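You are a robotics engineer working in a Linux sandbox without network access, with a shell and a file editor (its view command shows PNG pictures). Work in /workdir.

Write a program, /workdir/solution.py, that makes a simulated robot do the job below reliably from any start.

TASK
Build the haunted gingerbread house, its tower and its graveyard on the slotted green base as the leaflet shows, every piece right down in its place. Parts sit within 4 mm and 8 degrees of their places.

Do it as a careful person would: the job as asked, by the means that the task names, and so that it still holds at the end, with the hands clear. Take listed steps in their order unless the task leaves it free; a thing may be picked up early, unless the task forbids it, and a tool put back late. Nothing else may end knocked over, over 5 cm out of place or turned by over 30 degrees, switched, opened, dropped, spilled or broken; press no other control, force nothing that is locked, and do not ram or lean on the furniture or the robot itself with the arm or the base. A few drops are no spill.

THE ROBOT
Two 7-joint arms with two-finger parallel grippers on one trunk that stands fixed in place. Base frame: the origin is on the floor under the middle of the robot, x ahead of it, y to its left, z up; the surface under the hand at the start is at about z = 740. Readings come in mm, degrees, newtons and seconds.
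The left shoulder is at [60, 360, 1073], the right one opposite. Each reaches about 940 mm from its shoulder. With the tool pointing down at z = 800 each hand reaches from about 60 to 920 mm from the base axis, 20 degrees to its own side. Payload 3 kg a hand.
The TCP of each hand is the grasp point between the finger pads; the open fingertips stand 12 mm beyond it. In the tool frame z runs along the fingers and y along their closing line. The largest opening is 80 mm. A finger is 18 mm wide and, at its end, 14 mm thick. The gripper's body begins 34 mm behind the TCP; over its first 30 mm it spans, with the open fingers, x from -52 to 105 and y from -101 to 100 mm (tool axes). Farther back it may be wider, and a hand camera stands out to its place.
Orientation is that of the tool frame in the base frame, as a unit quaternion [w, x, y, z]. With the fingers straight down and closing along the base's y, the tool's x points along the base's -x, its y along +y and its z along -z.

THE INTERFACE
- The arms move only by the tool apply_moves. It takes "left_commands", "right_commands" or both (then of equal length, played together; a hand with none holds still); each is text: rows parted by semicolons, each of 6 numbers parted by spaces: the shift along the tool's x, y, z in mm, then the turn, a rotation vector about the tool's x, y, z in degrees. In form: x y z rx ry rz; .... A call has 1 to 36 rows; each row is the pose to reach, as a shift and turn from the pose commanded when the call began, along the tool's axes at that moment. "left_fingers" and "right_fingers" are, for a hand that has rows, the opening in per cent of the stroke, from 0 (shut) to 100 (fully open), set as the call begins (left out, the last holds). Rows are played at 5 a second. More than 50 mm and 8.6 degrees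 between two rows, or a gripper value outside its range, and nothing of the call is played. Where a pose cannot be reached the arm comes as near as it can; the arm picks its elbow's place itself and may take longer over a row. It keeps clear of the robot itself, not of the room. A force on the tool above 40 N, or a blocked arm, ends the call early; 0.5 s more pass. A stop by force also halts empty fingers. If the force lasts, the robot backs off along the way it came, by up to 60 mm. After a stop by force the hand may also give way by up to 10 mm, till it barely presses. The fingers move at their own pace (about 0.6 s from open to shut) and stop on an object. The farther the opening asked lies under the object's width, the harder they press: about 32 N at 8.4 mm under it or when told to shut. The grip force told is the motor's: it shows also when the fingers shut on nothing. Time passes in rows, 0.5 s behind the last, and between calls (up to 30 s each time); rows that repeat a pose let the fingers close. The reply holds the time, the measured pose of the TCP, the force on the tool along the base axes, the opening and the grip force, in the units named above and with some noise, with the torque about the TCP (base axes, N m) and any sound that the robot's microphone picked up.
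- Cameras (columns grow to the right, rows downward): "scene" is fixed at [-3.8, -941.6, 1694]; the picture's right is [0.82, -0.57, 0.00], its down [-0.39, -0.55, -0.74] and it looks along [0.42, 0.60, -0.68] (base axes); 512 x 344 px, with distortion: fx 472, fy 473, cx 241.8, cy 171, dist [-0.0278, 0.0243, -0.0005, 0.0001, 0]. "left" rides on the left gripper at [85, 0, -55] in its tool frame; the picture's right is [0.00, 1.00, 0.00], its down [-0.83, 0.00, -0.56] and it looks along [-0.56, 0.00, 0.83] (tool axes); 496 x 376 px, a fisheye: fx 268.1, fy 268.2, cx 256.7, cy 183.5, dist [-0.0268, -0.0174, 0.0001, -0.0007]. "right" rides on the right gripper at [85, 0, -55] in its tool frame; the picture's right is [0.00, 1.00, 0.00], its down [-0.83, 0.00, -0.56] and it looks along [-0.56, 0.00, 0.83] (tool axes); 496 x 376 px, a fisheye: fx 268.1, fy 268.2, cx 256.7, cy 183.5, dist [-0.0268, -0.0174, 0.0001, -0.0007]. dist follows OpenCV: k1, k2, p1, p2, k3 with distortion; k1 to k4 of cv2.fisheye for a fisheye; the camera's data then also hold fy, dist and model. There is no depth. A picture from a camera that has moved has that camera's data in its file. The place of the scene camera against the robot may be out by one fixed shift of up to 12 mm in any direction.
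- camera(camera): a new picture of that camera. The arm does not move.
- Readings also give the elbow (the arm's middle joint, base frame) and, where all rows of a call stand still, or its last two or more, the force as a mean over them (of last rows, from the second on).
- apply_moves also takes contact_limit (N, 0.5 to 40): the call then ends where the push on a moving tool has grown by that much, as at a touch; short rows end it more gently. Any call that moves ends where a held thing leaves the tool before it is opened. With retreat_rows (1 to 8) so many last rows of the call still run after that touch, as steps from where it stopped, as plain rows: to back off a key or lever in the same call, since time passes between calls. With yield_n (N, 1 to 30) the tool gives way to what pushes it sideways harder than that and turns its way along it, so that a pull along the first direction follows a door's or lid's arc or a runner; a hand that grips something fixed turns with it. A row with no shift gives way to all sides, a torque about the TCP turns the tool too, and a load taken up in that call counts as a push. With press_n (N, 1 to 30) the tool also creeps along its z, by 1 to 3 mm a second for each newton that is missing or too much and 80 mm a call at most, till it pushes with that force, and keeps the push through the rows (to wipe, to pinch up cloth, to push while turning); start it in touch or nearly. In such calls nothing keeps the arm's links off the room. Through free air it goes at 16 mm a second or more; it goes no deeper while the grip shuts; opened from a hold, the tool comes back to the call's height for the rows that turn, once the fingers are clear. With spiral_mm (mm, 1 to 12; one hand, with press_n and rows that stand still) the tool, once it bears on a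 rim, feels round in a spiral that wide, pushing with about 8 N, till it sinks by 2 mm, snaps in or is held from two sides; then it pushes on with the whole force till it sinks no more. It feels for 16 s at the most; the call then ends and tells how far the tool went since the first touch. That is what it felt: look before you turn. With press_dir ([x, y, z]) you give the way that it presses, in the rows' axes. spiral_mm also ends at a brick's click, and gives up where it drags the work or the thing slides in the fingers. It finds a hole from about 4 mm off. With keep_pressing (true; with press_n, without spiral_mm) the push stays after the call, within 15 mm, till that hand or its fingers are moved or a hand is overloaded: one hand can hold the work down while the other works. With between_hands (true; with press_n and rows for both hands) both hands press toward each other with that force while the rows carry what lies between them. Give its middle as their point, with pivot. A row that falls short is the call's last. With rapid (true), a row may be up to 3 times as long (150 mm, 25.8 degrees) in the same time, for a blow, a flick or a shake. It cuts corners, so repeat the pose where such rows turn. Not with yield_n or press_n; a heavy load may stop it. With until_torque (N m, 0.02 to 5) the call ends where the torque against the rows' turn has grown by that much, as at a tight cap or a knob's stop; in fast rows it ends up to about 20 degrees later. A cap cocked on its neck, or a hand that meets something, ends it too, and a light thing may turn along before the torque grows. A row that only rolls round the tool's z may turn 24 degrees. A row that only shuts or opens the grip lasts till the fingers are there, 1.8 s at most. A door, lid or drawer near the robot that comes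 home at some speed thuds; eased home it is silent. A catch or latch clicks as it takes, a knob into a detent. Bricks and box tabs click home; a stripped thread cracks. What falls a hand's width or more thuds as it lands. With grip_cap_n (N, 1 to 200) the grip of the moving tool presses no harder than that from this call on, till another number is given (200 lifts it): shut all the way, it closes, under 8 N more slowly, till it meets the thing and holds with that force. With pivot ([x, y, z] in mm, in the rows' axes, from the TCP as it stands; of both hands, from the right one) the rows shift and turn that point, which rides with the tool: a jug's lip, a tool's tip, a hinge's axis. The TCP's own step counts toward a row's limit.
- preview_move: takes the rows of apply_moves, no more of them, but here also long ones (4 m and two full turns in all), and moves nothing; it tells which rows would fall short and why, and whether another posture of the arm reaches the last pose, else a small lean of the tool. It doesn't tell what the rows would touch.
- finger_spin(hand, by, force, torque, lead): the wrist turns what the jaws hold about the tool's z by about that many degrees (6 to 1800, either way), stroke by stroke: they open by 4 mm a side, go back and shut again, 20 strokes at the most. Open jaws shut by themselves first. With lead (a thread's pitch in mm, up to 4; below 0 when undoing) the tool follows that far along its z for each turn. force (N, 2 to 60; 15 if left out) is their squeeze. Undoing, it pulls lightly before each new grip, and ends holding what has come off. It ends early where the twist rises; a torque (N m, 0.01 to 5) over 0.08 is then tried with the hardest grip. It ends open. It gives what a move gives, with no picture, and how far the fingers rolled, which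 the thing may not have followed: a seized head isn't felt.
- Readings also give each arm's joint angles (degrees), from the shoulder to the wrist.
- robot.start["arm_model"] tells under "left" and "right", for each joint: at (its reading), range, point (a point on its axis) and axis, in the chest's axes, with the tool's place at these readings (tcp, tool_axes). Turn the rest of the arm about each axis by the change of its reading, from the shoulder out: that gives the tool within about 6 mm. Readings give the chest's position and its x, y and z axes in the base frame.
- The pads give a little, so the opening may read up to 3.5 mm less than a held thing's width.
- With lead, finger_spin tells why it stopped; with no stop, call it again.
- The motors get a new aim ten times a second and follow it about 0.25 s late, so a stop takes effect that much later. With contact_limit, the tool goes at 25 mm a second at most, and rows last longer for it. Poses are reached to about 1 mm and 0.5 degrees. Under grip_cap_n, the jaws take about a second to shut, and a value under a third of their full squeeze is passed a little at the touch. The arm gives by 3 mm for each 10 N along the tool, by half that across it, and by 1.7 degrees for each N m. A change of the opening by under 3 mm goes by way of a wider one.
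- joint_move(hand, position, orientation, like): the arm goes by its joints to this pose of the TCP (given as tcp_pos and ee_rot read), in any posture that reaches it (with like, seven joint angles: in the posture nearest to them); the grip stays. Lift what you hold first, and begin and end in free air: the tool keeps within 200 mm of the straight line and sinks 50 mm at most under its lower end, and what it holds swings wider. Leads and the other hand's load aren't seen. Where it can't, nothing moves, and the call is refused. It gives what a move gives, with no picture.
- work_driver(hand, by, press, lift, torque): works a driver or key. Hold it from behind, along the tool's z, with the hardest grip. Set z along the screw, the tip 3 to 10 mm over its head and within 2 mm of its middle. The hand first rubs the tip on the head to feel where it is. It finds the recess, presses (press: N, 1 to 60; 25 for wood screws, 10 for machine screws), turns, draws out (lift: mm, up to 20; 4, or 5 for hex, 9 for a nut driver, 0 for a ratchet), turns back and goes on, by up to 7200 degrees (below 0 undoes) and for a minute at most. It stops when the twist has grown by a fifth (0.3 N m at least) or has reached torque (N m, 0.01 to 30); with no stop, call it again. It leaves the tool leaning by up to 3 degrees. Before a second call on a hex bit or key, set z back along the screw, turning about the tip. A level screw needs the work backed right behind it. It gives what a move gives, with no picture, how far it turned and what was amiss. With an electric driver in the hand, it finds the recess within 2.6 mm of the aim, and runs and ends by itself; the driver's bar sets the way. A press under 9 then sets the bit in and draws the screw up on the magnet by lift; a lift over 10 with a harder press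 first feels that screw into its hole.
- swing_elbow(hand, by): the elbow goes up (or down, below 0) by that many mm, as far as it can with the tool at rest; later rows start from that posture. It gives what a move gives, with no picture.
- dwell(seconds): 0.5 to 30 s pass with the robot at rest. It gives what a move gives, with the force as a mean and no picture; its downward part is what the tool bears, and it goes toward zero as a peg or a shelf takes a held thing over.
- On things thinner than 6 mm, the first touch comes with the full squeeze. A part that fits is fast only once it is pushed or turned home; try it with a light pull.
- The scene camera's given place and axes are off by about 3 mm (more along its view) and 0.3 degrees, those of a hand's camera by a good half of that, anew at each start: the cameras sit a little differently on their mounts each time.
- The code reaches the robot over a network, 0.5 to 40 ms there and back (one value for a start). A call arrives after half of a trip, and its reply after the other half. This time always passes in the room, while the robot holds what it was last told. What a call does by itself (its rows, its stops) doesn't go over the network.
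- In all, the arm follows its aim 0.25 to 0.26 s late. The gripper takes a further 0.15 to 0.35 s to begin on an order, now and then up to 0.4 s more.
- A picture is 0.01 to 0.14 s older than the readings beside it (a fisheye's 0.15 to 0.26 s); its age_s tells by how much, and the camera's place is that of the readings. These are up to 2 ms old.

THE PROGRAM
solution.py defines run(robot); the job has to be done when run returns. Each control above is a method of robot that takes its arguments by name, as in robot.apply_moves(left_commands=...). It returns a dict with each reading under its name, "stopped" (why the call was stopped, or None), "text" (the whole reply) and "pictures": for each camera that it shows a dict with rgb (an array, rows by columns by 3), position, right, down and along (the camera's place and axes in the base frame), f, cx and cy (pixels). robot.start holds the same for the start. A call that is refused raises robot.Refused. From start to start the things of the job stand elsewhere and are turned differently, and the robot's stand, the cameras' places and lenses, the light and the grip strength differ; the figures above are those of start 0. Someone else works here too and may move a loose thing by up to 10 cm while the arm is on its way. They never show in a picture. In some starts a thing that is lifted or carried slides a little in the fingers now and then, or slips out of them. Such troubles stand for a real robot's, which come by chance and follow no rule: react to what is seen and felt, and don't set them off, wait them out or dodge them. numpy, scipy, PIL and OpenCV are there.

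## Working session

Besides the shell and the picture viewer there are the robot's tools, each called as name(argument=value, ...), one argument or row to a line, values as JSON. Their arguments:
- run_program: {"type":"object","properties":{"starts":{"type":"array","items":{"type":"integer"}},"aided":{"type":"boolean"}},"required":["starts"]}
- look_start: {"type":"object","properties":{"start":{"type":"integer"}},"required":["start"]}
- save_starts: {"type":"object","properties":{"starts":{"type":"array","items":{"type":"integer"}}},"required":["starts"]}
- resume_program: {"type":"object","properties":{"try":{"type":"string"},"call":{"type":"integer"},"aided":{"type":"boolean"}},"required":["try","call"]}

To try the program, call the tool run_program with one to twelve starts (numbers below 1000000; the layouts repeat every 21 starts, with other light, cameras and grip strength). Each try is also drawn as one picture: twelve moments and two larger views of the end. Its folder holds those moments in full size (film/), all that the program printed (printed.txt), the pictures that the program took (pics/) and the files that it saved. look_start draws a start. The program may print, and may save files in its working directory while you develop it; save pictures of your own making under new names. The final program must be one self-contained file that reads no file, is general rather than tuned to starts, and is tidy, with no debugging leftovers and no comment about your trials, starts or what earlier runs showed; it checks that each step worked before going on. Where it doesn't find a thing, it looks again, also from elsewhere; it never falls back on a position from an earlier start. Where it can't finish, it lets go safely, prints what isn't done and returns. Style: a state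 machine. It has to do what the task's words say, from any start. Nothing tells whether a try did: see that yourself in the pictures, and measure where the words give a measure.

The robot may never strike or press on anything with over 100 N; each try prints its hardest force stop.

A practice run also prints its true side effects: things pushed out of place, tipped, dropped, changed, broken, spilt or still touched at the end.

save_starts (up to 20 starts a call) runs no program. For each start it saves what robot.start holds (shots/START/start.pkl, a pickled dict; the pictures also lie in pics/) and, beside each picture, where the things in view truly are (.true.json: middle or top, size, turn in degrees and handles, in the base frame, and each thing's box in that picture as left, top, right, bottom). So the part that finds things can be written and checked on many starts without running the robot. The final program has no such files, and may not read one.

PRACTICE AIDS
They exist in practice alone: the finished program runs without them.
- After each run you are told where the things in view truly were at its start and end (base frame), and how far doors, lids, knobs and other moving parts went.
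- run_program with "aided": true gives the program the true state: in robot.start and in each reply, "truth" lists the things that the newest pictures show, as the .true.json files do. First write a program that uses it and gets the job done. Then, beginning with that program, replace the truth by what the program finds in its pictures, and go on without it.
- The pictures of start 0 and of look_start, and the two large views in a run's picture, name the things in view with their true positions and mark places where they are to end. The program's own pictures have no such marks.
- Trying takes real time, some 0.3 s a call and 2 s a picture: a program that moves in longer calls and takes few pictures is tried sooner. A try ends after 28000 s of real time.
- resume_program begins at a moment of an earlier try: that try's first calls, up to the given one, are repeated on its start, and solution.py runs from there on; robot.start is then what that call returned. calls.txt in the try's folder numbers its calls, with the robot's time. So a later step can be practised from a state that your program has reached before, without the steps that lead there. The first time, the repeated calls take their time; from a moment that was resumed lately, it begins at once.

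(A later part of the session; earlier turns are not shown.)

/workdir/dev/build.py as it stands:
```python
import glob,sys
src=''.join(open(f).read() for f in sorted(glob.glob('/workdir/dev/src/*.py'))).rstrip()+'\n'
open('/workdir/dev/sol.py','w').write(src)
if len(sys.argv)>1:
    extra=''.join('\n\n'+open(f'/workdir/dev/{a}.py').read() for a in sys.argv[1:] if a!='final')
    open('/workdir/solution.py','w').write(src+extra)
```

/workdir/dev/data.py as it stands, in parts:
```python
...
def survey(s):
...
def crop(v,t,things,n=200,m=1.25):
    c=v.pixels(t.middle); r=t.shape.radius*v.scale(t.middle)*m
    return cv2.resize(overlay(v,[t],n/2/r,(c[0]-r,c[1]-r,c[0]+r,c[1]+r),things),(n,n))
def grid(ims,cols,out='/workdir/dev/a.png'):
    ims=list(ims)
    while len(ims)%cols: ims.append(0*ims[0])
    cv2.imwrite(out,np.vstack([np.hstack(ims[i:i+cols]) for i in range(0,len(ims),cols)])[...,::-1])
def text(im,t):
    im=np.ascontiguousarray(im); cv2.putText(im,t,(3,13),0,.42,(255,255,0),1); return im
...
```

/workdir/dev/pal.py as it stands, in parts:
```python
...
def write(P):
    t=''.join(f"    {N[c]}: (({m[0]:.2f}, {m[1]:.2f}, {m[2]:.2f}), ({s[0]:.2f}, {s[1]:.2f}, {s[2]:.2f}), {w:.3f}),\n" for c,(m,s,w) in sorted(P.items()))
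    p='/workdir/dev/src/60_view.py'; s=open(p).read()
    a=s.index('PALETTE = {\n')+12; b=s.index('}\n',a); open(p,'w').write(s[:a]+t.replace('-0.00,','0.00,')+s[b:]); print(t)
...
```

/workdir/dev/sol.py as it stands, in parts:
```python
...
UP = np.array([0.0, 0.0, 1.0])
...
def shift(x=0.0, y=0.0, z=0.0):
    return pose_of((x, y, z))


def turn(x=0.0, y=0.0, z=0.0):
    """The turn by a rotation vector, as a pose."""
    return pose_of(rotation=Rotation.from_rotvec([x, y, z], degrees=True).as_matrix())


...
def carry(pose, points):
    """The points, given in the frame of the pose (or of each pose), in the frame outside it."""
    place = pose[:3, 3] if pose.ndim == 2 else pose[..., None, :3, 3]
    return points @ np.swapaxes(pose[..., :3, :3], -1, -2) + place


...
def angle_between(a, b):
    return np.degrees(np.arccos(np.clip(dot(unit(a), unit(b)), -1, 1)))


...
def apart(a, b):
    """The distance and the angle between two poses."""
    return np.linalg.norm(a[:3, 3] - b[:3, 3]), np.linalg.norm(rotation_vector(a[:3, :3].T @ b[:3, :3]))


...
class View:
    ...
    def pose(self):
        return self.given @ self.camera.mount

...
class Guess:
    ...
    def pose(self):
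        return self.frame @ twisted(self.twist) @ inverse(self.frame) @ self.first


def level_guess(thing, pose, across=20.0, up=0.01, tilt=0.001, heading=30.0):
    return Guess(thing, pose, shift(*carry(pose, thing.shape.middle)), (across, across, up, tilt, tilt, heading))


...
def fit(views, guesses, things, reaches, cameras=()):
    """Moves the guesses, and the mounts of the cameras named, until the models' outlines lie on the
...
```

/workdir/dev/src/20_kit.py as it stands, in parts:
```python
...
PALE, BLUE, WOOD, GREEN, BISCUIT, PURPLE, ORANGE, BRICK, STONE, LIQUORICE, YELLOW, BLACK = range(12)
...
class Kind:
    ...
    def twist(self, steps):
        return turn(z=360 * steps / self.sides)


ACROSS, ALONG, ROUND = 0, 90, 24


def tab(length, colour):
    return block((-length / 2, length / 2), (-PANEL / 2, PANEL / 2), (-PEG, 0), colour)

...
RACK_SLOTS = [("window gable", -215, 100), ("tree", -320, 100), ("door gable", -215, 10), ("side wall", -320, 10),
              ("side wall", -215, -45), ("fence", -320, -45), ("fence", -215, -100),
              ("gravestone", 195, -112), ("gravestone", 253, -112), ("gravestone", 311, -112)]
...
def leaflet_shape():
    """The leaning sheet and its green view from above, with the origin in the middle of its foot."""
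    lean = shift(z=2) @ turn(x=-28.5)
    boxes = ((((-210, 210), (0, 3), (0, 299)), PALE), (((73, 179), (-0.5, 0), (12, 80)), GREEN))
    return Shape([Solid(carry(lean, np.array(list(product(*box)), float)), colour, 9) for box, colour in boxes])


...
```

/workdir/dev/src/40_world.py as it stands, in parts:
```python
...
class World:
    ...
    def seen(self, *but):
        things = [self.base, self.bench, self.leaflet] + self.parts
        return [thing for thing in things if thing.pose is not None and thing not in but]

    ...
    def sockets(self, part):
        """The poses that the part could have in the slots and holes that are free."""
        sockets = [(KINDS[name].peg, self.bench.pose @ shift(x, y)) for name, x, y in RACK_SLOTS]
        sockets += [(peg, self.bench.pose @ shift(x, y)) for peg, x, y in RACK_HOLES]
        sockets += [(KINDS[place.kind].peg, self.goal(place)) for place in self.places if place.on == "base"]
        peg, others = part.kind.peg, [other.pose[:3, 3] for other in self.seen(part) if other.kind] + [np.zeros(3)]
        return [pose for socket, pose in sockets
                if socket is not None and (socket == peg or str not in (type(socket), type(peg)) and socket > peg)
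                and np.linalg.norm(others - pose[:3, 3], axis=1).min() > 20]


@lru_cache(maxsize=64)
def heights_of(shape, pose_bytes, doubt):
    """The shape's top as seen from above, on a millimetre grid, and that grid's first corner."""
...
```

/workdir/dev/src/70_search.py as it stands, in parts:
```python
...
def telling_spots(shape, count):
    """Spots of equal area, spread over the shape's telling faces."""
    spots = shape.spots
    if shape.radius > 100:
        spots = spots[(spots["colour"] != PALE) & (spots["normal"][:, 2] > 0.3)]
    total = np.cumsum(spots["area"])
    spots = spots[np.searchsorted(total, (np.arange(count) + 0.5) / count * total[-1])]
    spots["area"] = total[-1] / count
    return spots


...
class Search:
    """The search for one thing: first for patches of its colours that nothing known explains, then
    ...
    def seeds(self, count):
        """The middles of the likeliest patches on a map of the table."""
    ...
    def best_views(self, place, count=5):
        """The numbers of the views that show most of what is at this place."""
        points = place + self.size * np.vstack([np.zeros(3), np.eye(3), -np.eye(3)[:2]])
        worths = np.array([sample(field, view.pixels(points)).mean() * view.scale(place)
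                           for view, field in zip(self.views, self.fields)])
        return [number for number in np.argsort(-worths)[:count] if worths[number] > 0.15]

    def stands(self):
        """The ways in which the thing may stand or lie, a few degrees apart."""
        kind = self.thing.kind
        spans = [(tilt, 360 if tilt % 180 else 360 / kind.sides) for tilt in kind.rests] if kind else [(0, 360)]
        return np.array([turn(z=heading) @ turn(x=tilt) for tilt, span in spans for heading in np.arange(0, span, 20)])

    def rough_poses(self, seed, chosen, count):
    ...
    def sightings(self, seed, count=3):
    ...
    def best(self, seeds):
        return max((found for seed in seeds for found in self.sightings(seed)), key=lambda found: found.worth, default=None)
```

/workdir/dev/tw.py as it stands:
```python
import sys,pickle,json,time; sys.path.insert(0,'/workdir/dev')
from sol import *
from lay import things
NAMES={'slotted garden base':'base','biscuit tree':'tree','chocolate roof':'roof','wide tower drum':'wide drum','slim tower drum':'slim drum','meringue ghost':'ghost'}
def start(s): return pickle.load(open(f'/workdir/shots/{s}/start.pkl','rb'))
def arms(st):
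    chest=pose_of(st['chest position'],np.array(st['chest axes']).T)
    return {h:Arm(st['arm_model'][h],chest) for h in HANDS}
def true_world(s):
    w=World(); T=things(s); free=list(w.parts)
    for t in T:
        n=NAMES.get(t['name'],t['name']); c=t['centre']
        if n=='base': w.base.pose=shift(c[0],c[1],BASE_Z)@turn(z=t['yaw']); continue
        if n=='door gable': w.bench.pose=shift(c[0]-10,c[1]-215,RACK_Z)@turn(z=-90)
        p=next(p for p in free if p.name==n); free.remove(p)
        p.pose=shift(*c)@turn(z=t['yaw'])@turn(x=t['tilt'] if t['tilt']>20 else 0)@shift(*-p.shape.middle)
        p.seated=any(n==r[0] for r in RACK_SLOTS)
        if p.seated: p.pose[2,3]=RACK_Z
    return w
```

View /workdir/dev/a.png

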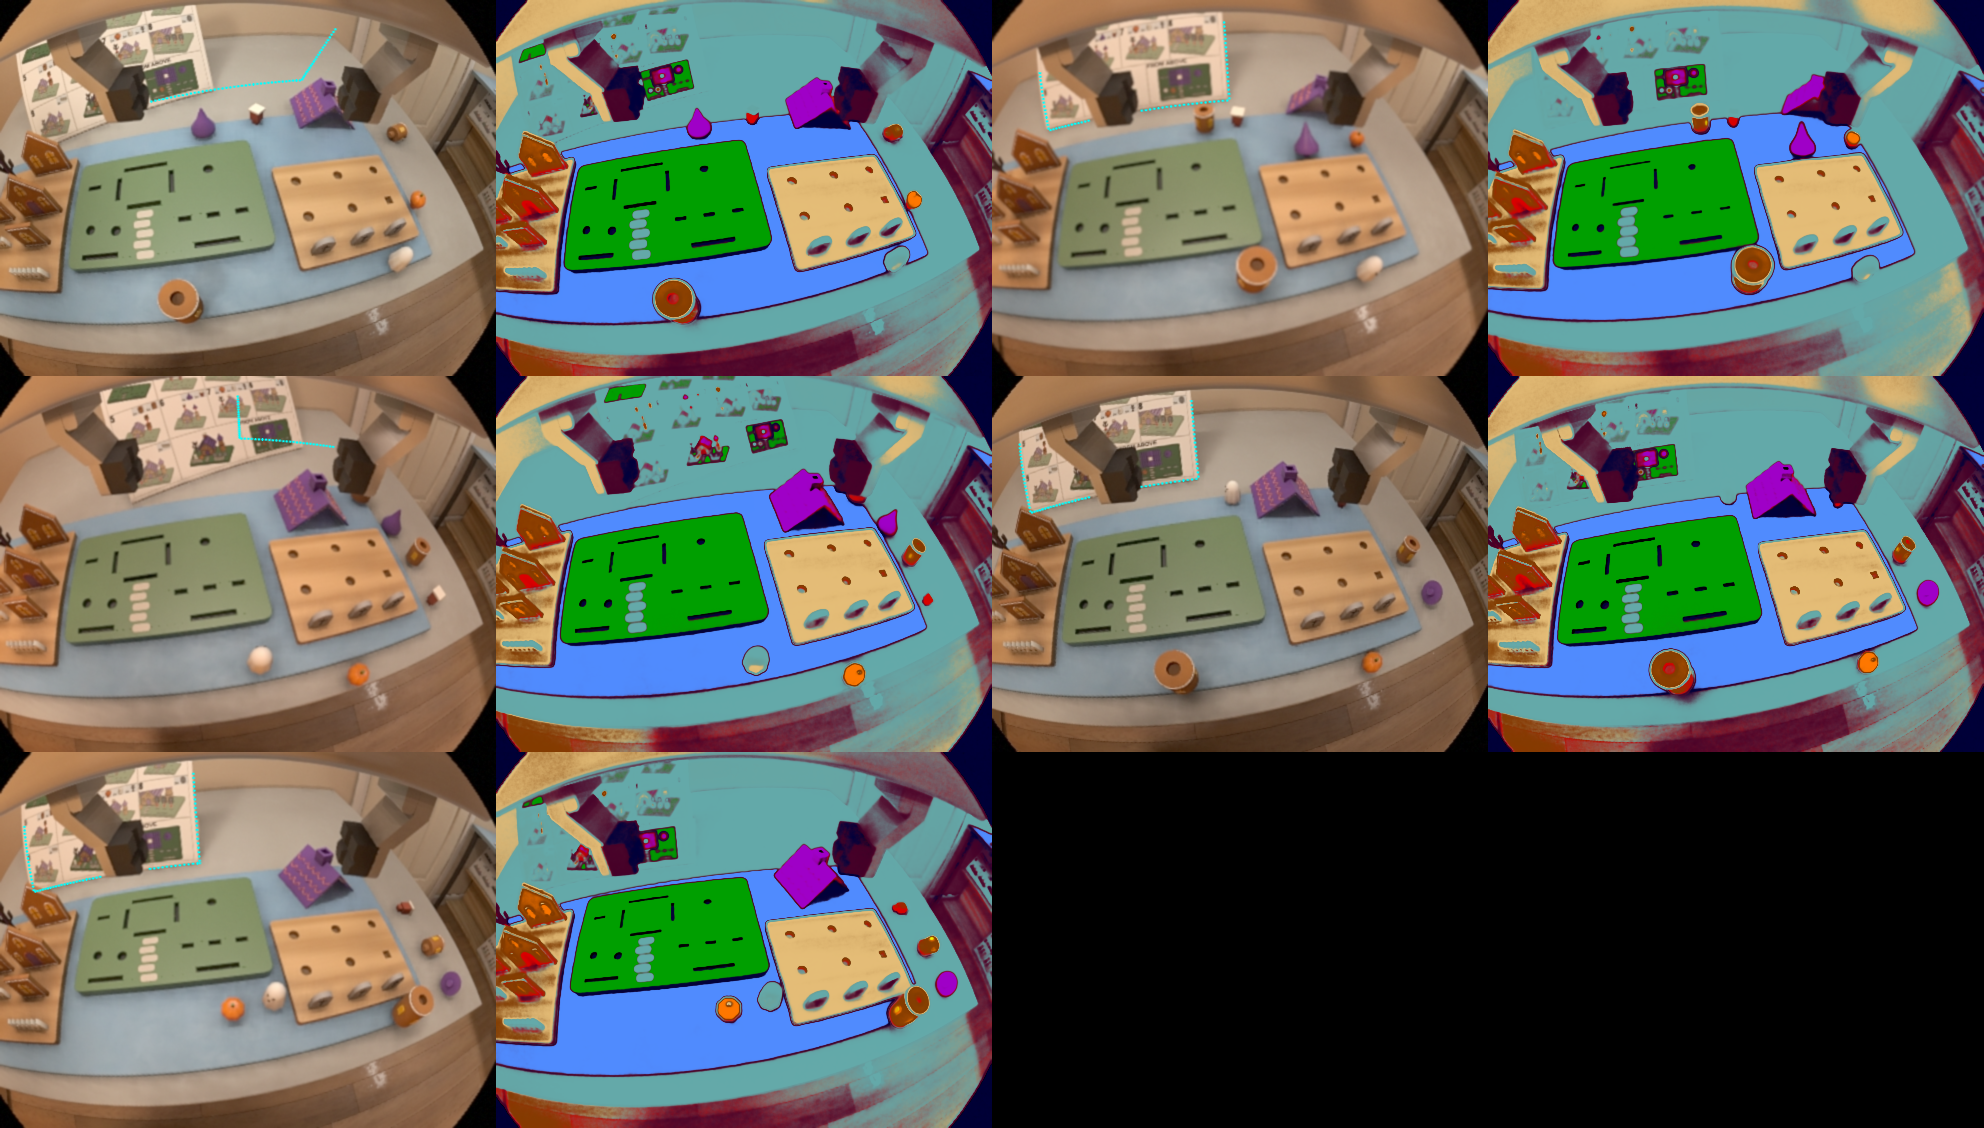

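```bash
cd /workdir && export OMP_NUM_THREADS=1 OPENBLAS_NUM_THREADS=1 && python3 - <<'E'
p='dev/src/20_kit.py'; s=open(p).read()
s=s.replace('''    boxes = ((((-210, 210), (0, 3), (0, 299)), PALE), (((73, 179), (-0.5, 0), (12, 80)), GREEN))
''','''    boxes = ((((-210, 210), (0, 3), (0, 299)), PALE), (((73, 179), (-1.5, 0), (12, 80)), GREEN),
             (((95, 137), (-2, -1.5), (41, 74)), PURPLE))
''')
open(p,'w').write(s)
p='dev/src/70_search.py'; s=open(p).read()
s=s.replace('''        """The ways in which the thing may stand or lie, a few degrees apart."""
        kind = self.thing.kind
        spans = [(tilt, 360 if tilt % 180 else 360 / kind.sides) for tilt in kind.rests] if kind else [(0, 360)]
        return np.array([turn(z=heading) @ turn(x=tilt) for tilt, span in spans for heading in np.arange(0, span, 20)])
''','''        """The ways in which the thing may stand or lie. The bench and the leaflet face the robot."""
        kind = self.thing.kind
        if kind:
            spans = [(tilt, 0, 360 if tilt % 180 else 360 / kind.sides) for tilt in kind.rests]
        else:
            spans = [(0, 0, 360) if self.thing is self.world.base else (0, -130, -49)]
        return np.array([turn(z=heading) @ turn(x=tilt) for tilt, *span in spans for heading in np.arange(*span, 20)])
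''')
s=s.replace("    if shape.radius > 100:\n        spots = spots[(spots[\"colour\"] != PALE) & (spots[\"normal\"][:, 2] > 0.3)]","    if shape.radius > 100:\n        spots = spots[(spots[\"colour\"] != PALE) & (spots[\"normal\"] @ (0, -0.3, 1) > 0.5)]")
open(p,'w').write(s)
E
python3 dev/build.py
cd dev && cat > s3.py <<'E'
from data import *
LOOSE=['roof','spire','wide drum','slim drum','chimney','pumpkin','ghost']
def stage(s):
    V=survey(s); w=World(); cams=[V[0].camera,V[1].camera]
    S=Search(V,w,w.base); w.base.pose=S.best(S.seeds(1)).pose
    G=[level_guess(w.base,w.base.pose)]; fit(V,G,w.seen(),(5,3,2,1.5,1.5),cams); w.base.pose=G[0].pose
    for t in (w.bench,w.leaflet):
        S=Search(V,w,t); f=S.best(S.seeds(1 if t is w.bench else 3)); t.pose=f.pose; t.f=f
    free=list(w.parts)
    for n,x,y in RACK_SLOTS:
        p=next(p for p in free if p.name==n); free.remove(p); p.pose=w.bench.pose@shift(x,y); p.seated=True
    return V,w
if __name__=='__main__':
  ims=[]; R={}
  for s in range(int(sys.argv[1]),int(sys.argv[2])):
    t0=time.time(); V,w=stage(s); tw=true_world(s%21); out=[f"leaf e{w.leaflet.f.verdict.edges:.2f} f{w.leaflet.f.fill:.2f}"]; t1=time.time()
    for n in LOOSE:
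        t=next(p for p in w.parts if p.name==n); tr=next(p for p in tw.parts if p.name==n)
        S=Search(V,w,t); F=sorted([f for sd in S.seeds(5 if n=='ghost' else 3) for f in S.sightings(sd)],key=lambda f:-f.worth)
        f=F[0]; t.pose=f.pose; t.seated=f.seated
        g=next((g for g in F if np.linalg.norm(carry(g.pose,t.shape.middle)-t.middle)>20),None)
        d=f"{np.linalg.norm(t.middle-tr.middle):.0f}" if tr.pose is not None else ''
        out.append(f"{n[:4]} {d} t{angle_between(t.pose[:3,2],UP):.0f}{'S' if f.seated else ''} e{100*f.verdict.edges:.0f} f{100*f.fill:.0f}"+(f" [{100*g.verdict.edges:.0f} {100*g.fill:.0f}]" if g else ''))
        v=V[S.best_views(t.middle)[0]]; ims.append(text(crop(v,t,w.seen(),130),str(s)))
    print(s,f'{t1-t0:.0f}+{time.time()-t1:.0f}s',' | '.join(out),flush=True)
    pickle.dump(([v.camera.mount for v in V[:2]],[(t.pose,t.seated) for t in [w.base,w.bench,w.leaflet]+w.parts]),open(f'/tmp/w{s}.pkl','wb'))
  grid(ims,14,sys.argv[3])
E
(python3 s3.py 43 53 a.png > /tmp/o1 2>&1 & python3 s3.py 53 64 b.png > /tmp/o2 2>&1; wait); cat /tmp/o1 /tmp/o2
```

```text
Traceback (most recent call last):
  File "/workdir/dev/s3.py", line 19, in <module>
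    S=Search(V,w,t); F=sorted([f for sd in S.seeds(5 if n=='ghost' else 3) for f in S.sightings(sd)],key=lambda f:-f.worth)
                                                                                    ~~~~~~~~~~~^^^^
  File "/workdir/dev/sol.py", line 1417, in sightings
    trials += [(pose, True) for pose in self.world.sockets(self.thing) if np.linalg.norm((pose[:3, 3] - seed)[:2]) < 25]
                                        ~~~~~~~~~~~~~~~~~~^^^^^^^^^^^^
  File "/workdir/dev/sol.py", line 650, in sockets
    if socket is not None and (socket == peg or str not in (type(socket), type(peg)) and socket > peg)
                                                                                         ^^^^^^^^^^^^
TypeError: '>' not supported between instances of 'int' and 'NoneType'
Traceback (most recent call last):
  File "/workdir/dev/s3.py", line 19, in <module>
    S=Search(V,w,t); F=sorted([f for sd in S.seeds(5 if n=='ghost' else 3) for f in S.sightings(sd)],key=lambda f:-f.worth)
                                                                                    ~~~~~~~~~~~^^^^
  File "/workdir/dev/sol.py", line 1417, in sightings
    trials += [(pose, True) for pose in self.world.sockets(self.thing) if np.linalg.norm((pose[:3, 3] - seed)[:2]) < 25]
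                                        ~~~~~~~~~~~~~~~~~~^^^^^^^^^^^^
  File "/workdir/dev/sol.py", line 650, in sockets
    if socket is not None and (socket == peg or str not in (type(socket), type(peg)) and socket > peg)
                                                                                         ^^^^^^^^^^^^
TypeError: '>' not supported between instances of 'int' and 'NoneType'
```

View /workdir/dev/a.png

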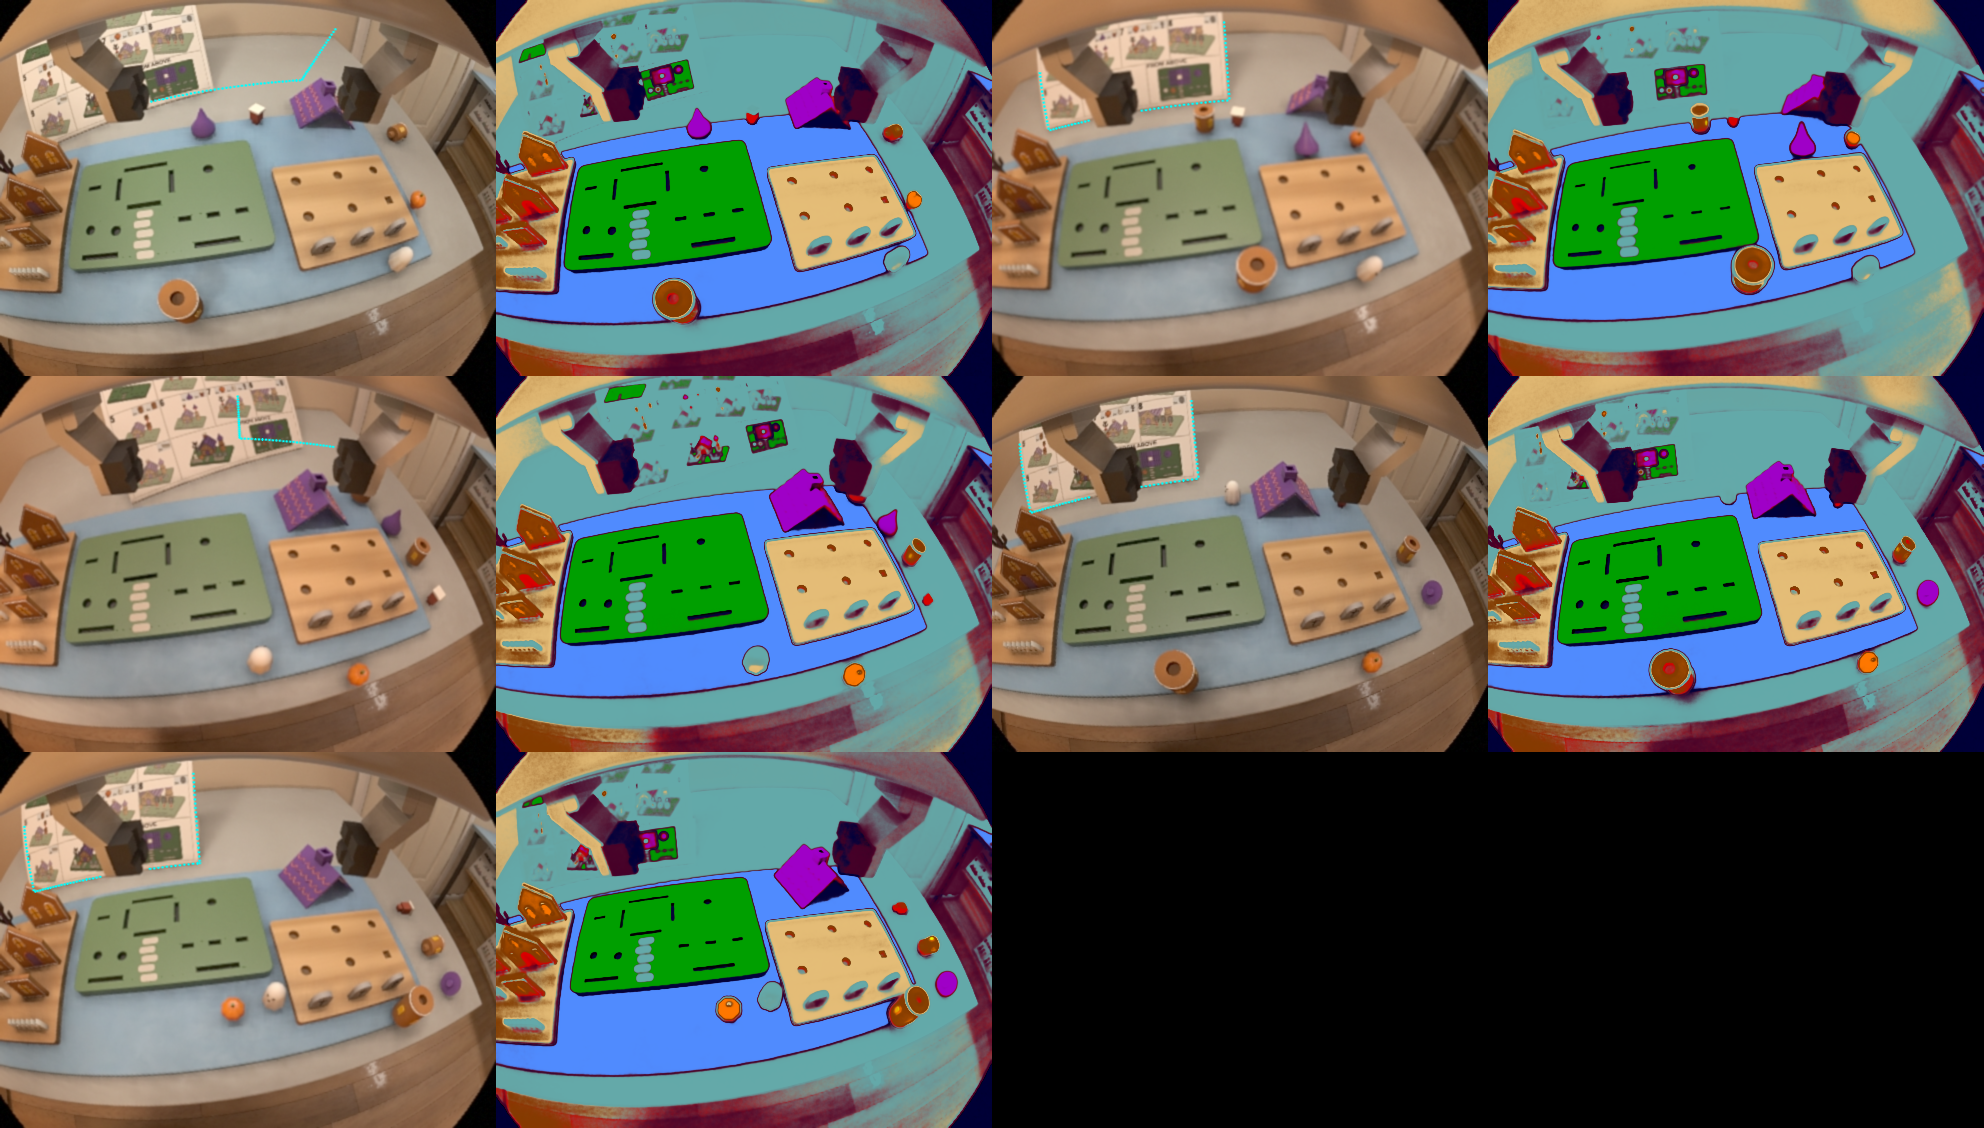

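View /workdir/dev/b.png

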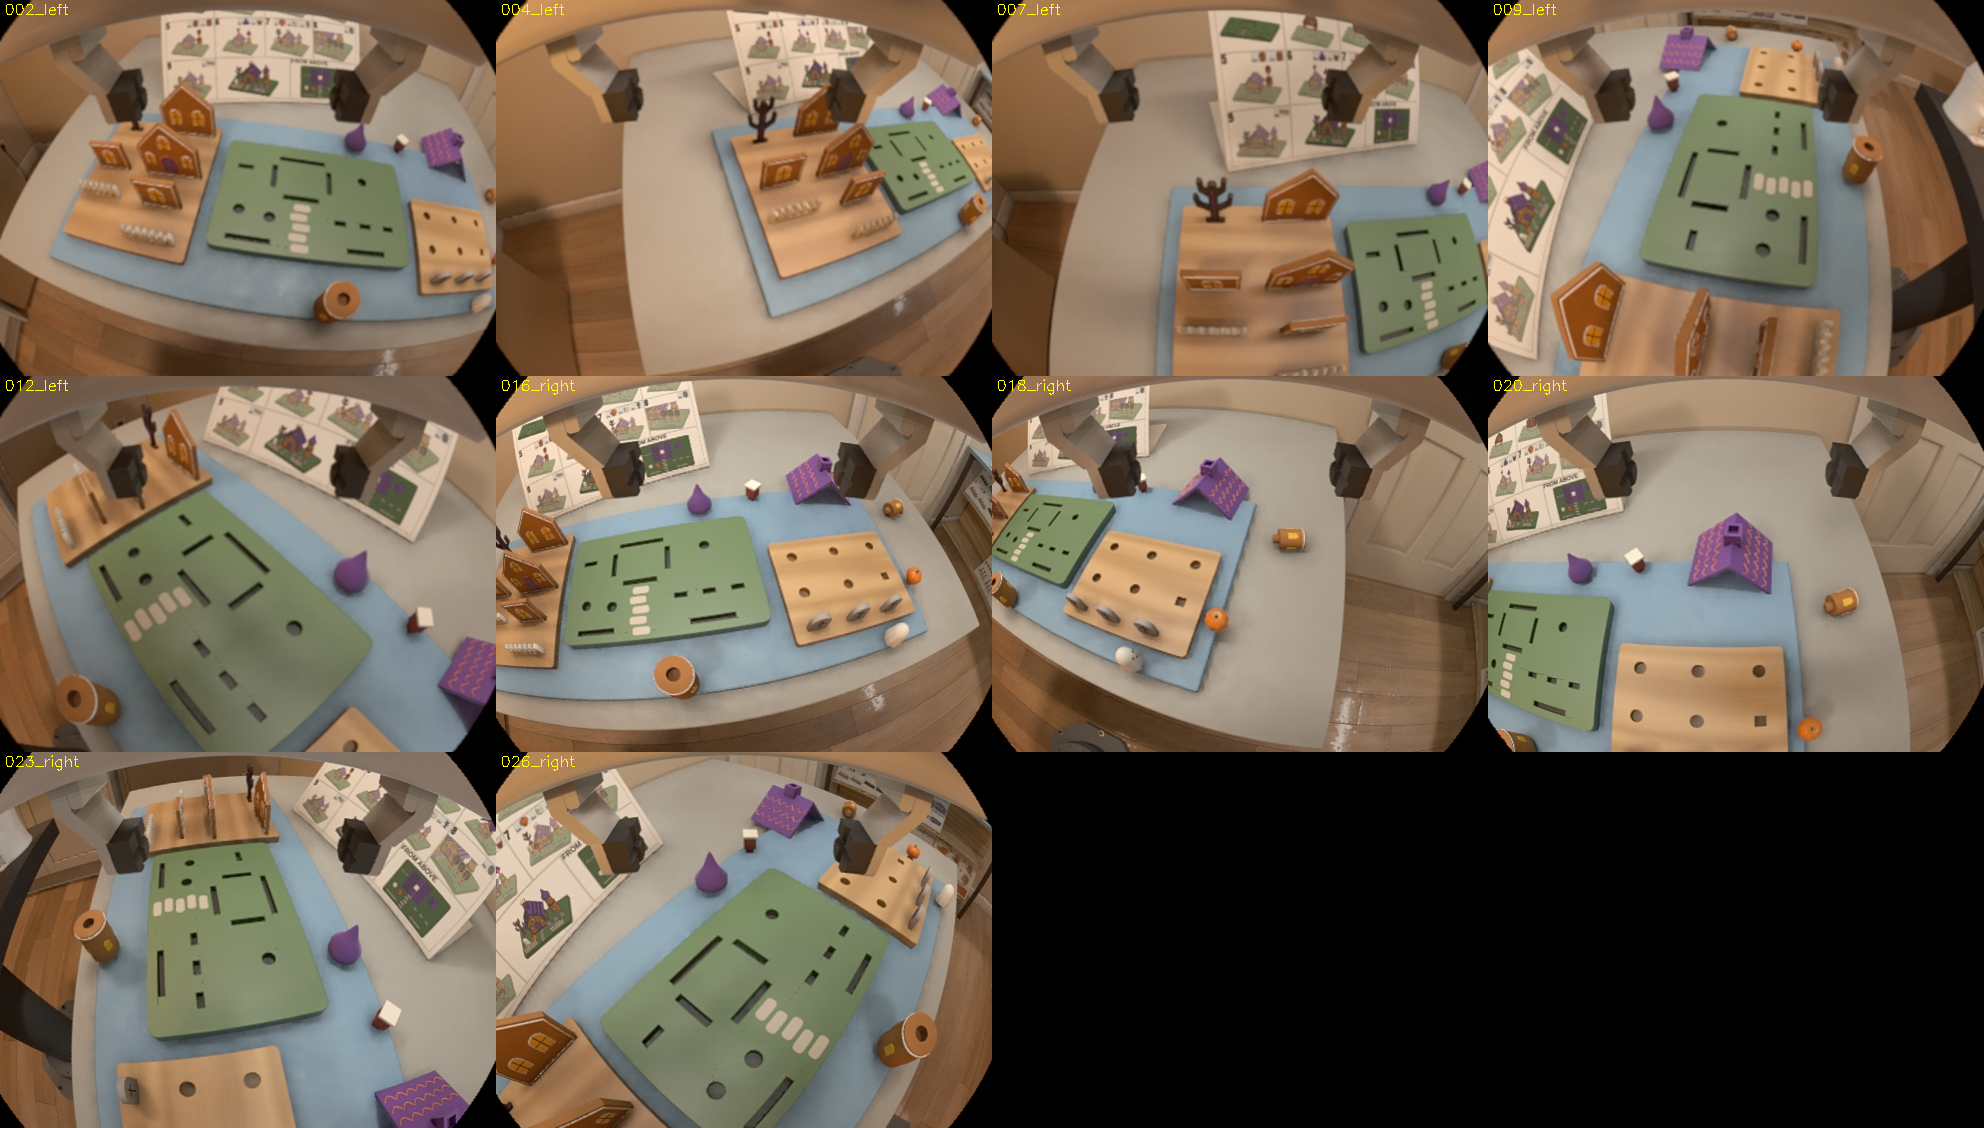

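```bash
cd /workdir && export OMP_NUM_THREADS=1 OPENBLAS_NUM_THREADS=1 && python3 - <<'E'
p='dev/src/40_world.py'; s=open(p).read()
a=s.index("        peg, others = part.kind.peg"); b=s.index("@lru_cache(maxsize=64)\ndef heights_of")
s=s[:a]+'''        others = [other.pose[:3, 3] for other in self.seen(part) if other.kind]
        return [pose for socket, pose in sockets if part.kind.fits(socket)
                and all(np.linalg.norm(other - pose[:3, 3]) > 20 for other in others)]


'''+s[b:]
open(p,'w').write(s)
p='dev/src/20_kit.py'; s=open(p).read()
s=s.replace('''        return turn(z=360 * steps / self.sides)
''','''        return turn(z=360 * steps / self.sides)

    def fits(self, peg):
        """Whether it can stand in the slot or hole that is made for this tab or peg."""
        if all(isinstance(length, (int, float)) for length in (peg, self.peg)):
            return peg >= self.peg
        return peg is not None and peg == self.peg
''')
open(p,'w').write(s)
E
python3 dev/build.py; cd dev
(python3 s3.py 43 53 a.png > /tmp/o1 2>&1 & python3 s3.py 53 64 b.png > /tmp/o2 2>&1; wait); cat /tmp/o1 /tmp/o2
```

```text
43 4+5s leaf e0.13 f-0.22 | roof 4 t2 e81 f76 [19 58] | spir 7 t23 e55 f73 [35 -14] | wide 5 t89 e67 f46 [62 49] | slim 3 t1 e68 f-1 [37 59] | chim 3 t2 e65 f63 [23 35] | pump  t60 e63 f17 [53 22] | ghos  t95 e39 f87 [30 89]
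44 3+5s leaf e0.14 f-0.22 | roof 9 t3 e77 f91 [17 69] | spir 7 t24 e50 f71 [32 11] | wide 153 t1 e22 f71 [19 77] | slim 11 t85 e74 f39 [31 62] | chim 334 t1 e33 f31 [20 39] | pump  t1 e82 f49 [35 68] | ghos  t94 e36 f96 [31 88]
45 3+5s leaf e0.65 f0.26 | roof 4 t3 e51 f60 [21 48] | spir 3 t1 e77 f84 | wide 707 t1 e31 f91 [21 70] | slim 946 t89 e40 f82 [59 41] | chim 2 t3 e62 f58 [23 32] | pump  t3 e60 f44 [17 -48] | ghos  t96 e48 f89 [37 78]
46 4+5s leaf e0.17 f-0.23 | roof 1 t7 e57 f80 [18 26] | spir 7 t2 e63 f74 [31 7] | wide 3 t5 e47 f45 [16 53] | slim 430 t89 e19 f96 [40 48] | chim 5 t2 e48 f56 [17 74] | pump  t60 e53 f33 [13 -38] | ghos  t97 e33 f93 [37 75]
47 3+5s leaf e0.14 f-0.16 | roof 19 t6 e40 f79 [39 30] | spir 4 t33 e82 f77 [40 11] | wide 2 t1 e45 f32 [12 89] | slim 484 t88 e26 f89 [18 96] | chim 3 t5 e57 f60 [14 73] | pump  t131 e48 f42 [14 -30] | ghos  t2 e44 f57 [33 80]
Traceback (most recent call last):
  File "/workdir/dev/s3.py", line 24, in <module>
    v=V[S.best_views(t.middle)[0]]; ims.append(text(crop(v,t,w.seen(),130),str(s)))
        ~~~~~~~~~~~~~~~~~~~~~~^^^
IndexError: list index out of range
Traceback (most recent call last):
  File "/workdir/dev/s3.py", line 24, in <module>
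    v=V[S.best_views(t.middle)[0]]; ims.append(text(crop(v,t,w.seen(),130),str(s)))
        ~~~~~~~~~~~~~~~~~~~~~~^^^
IndexError: list index out of range
```

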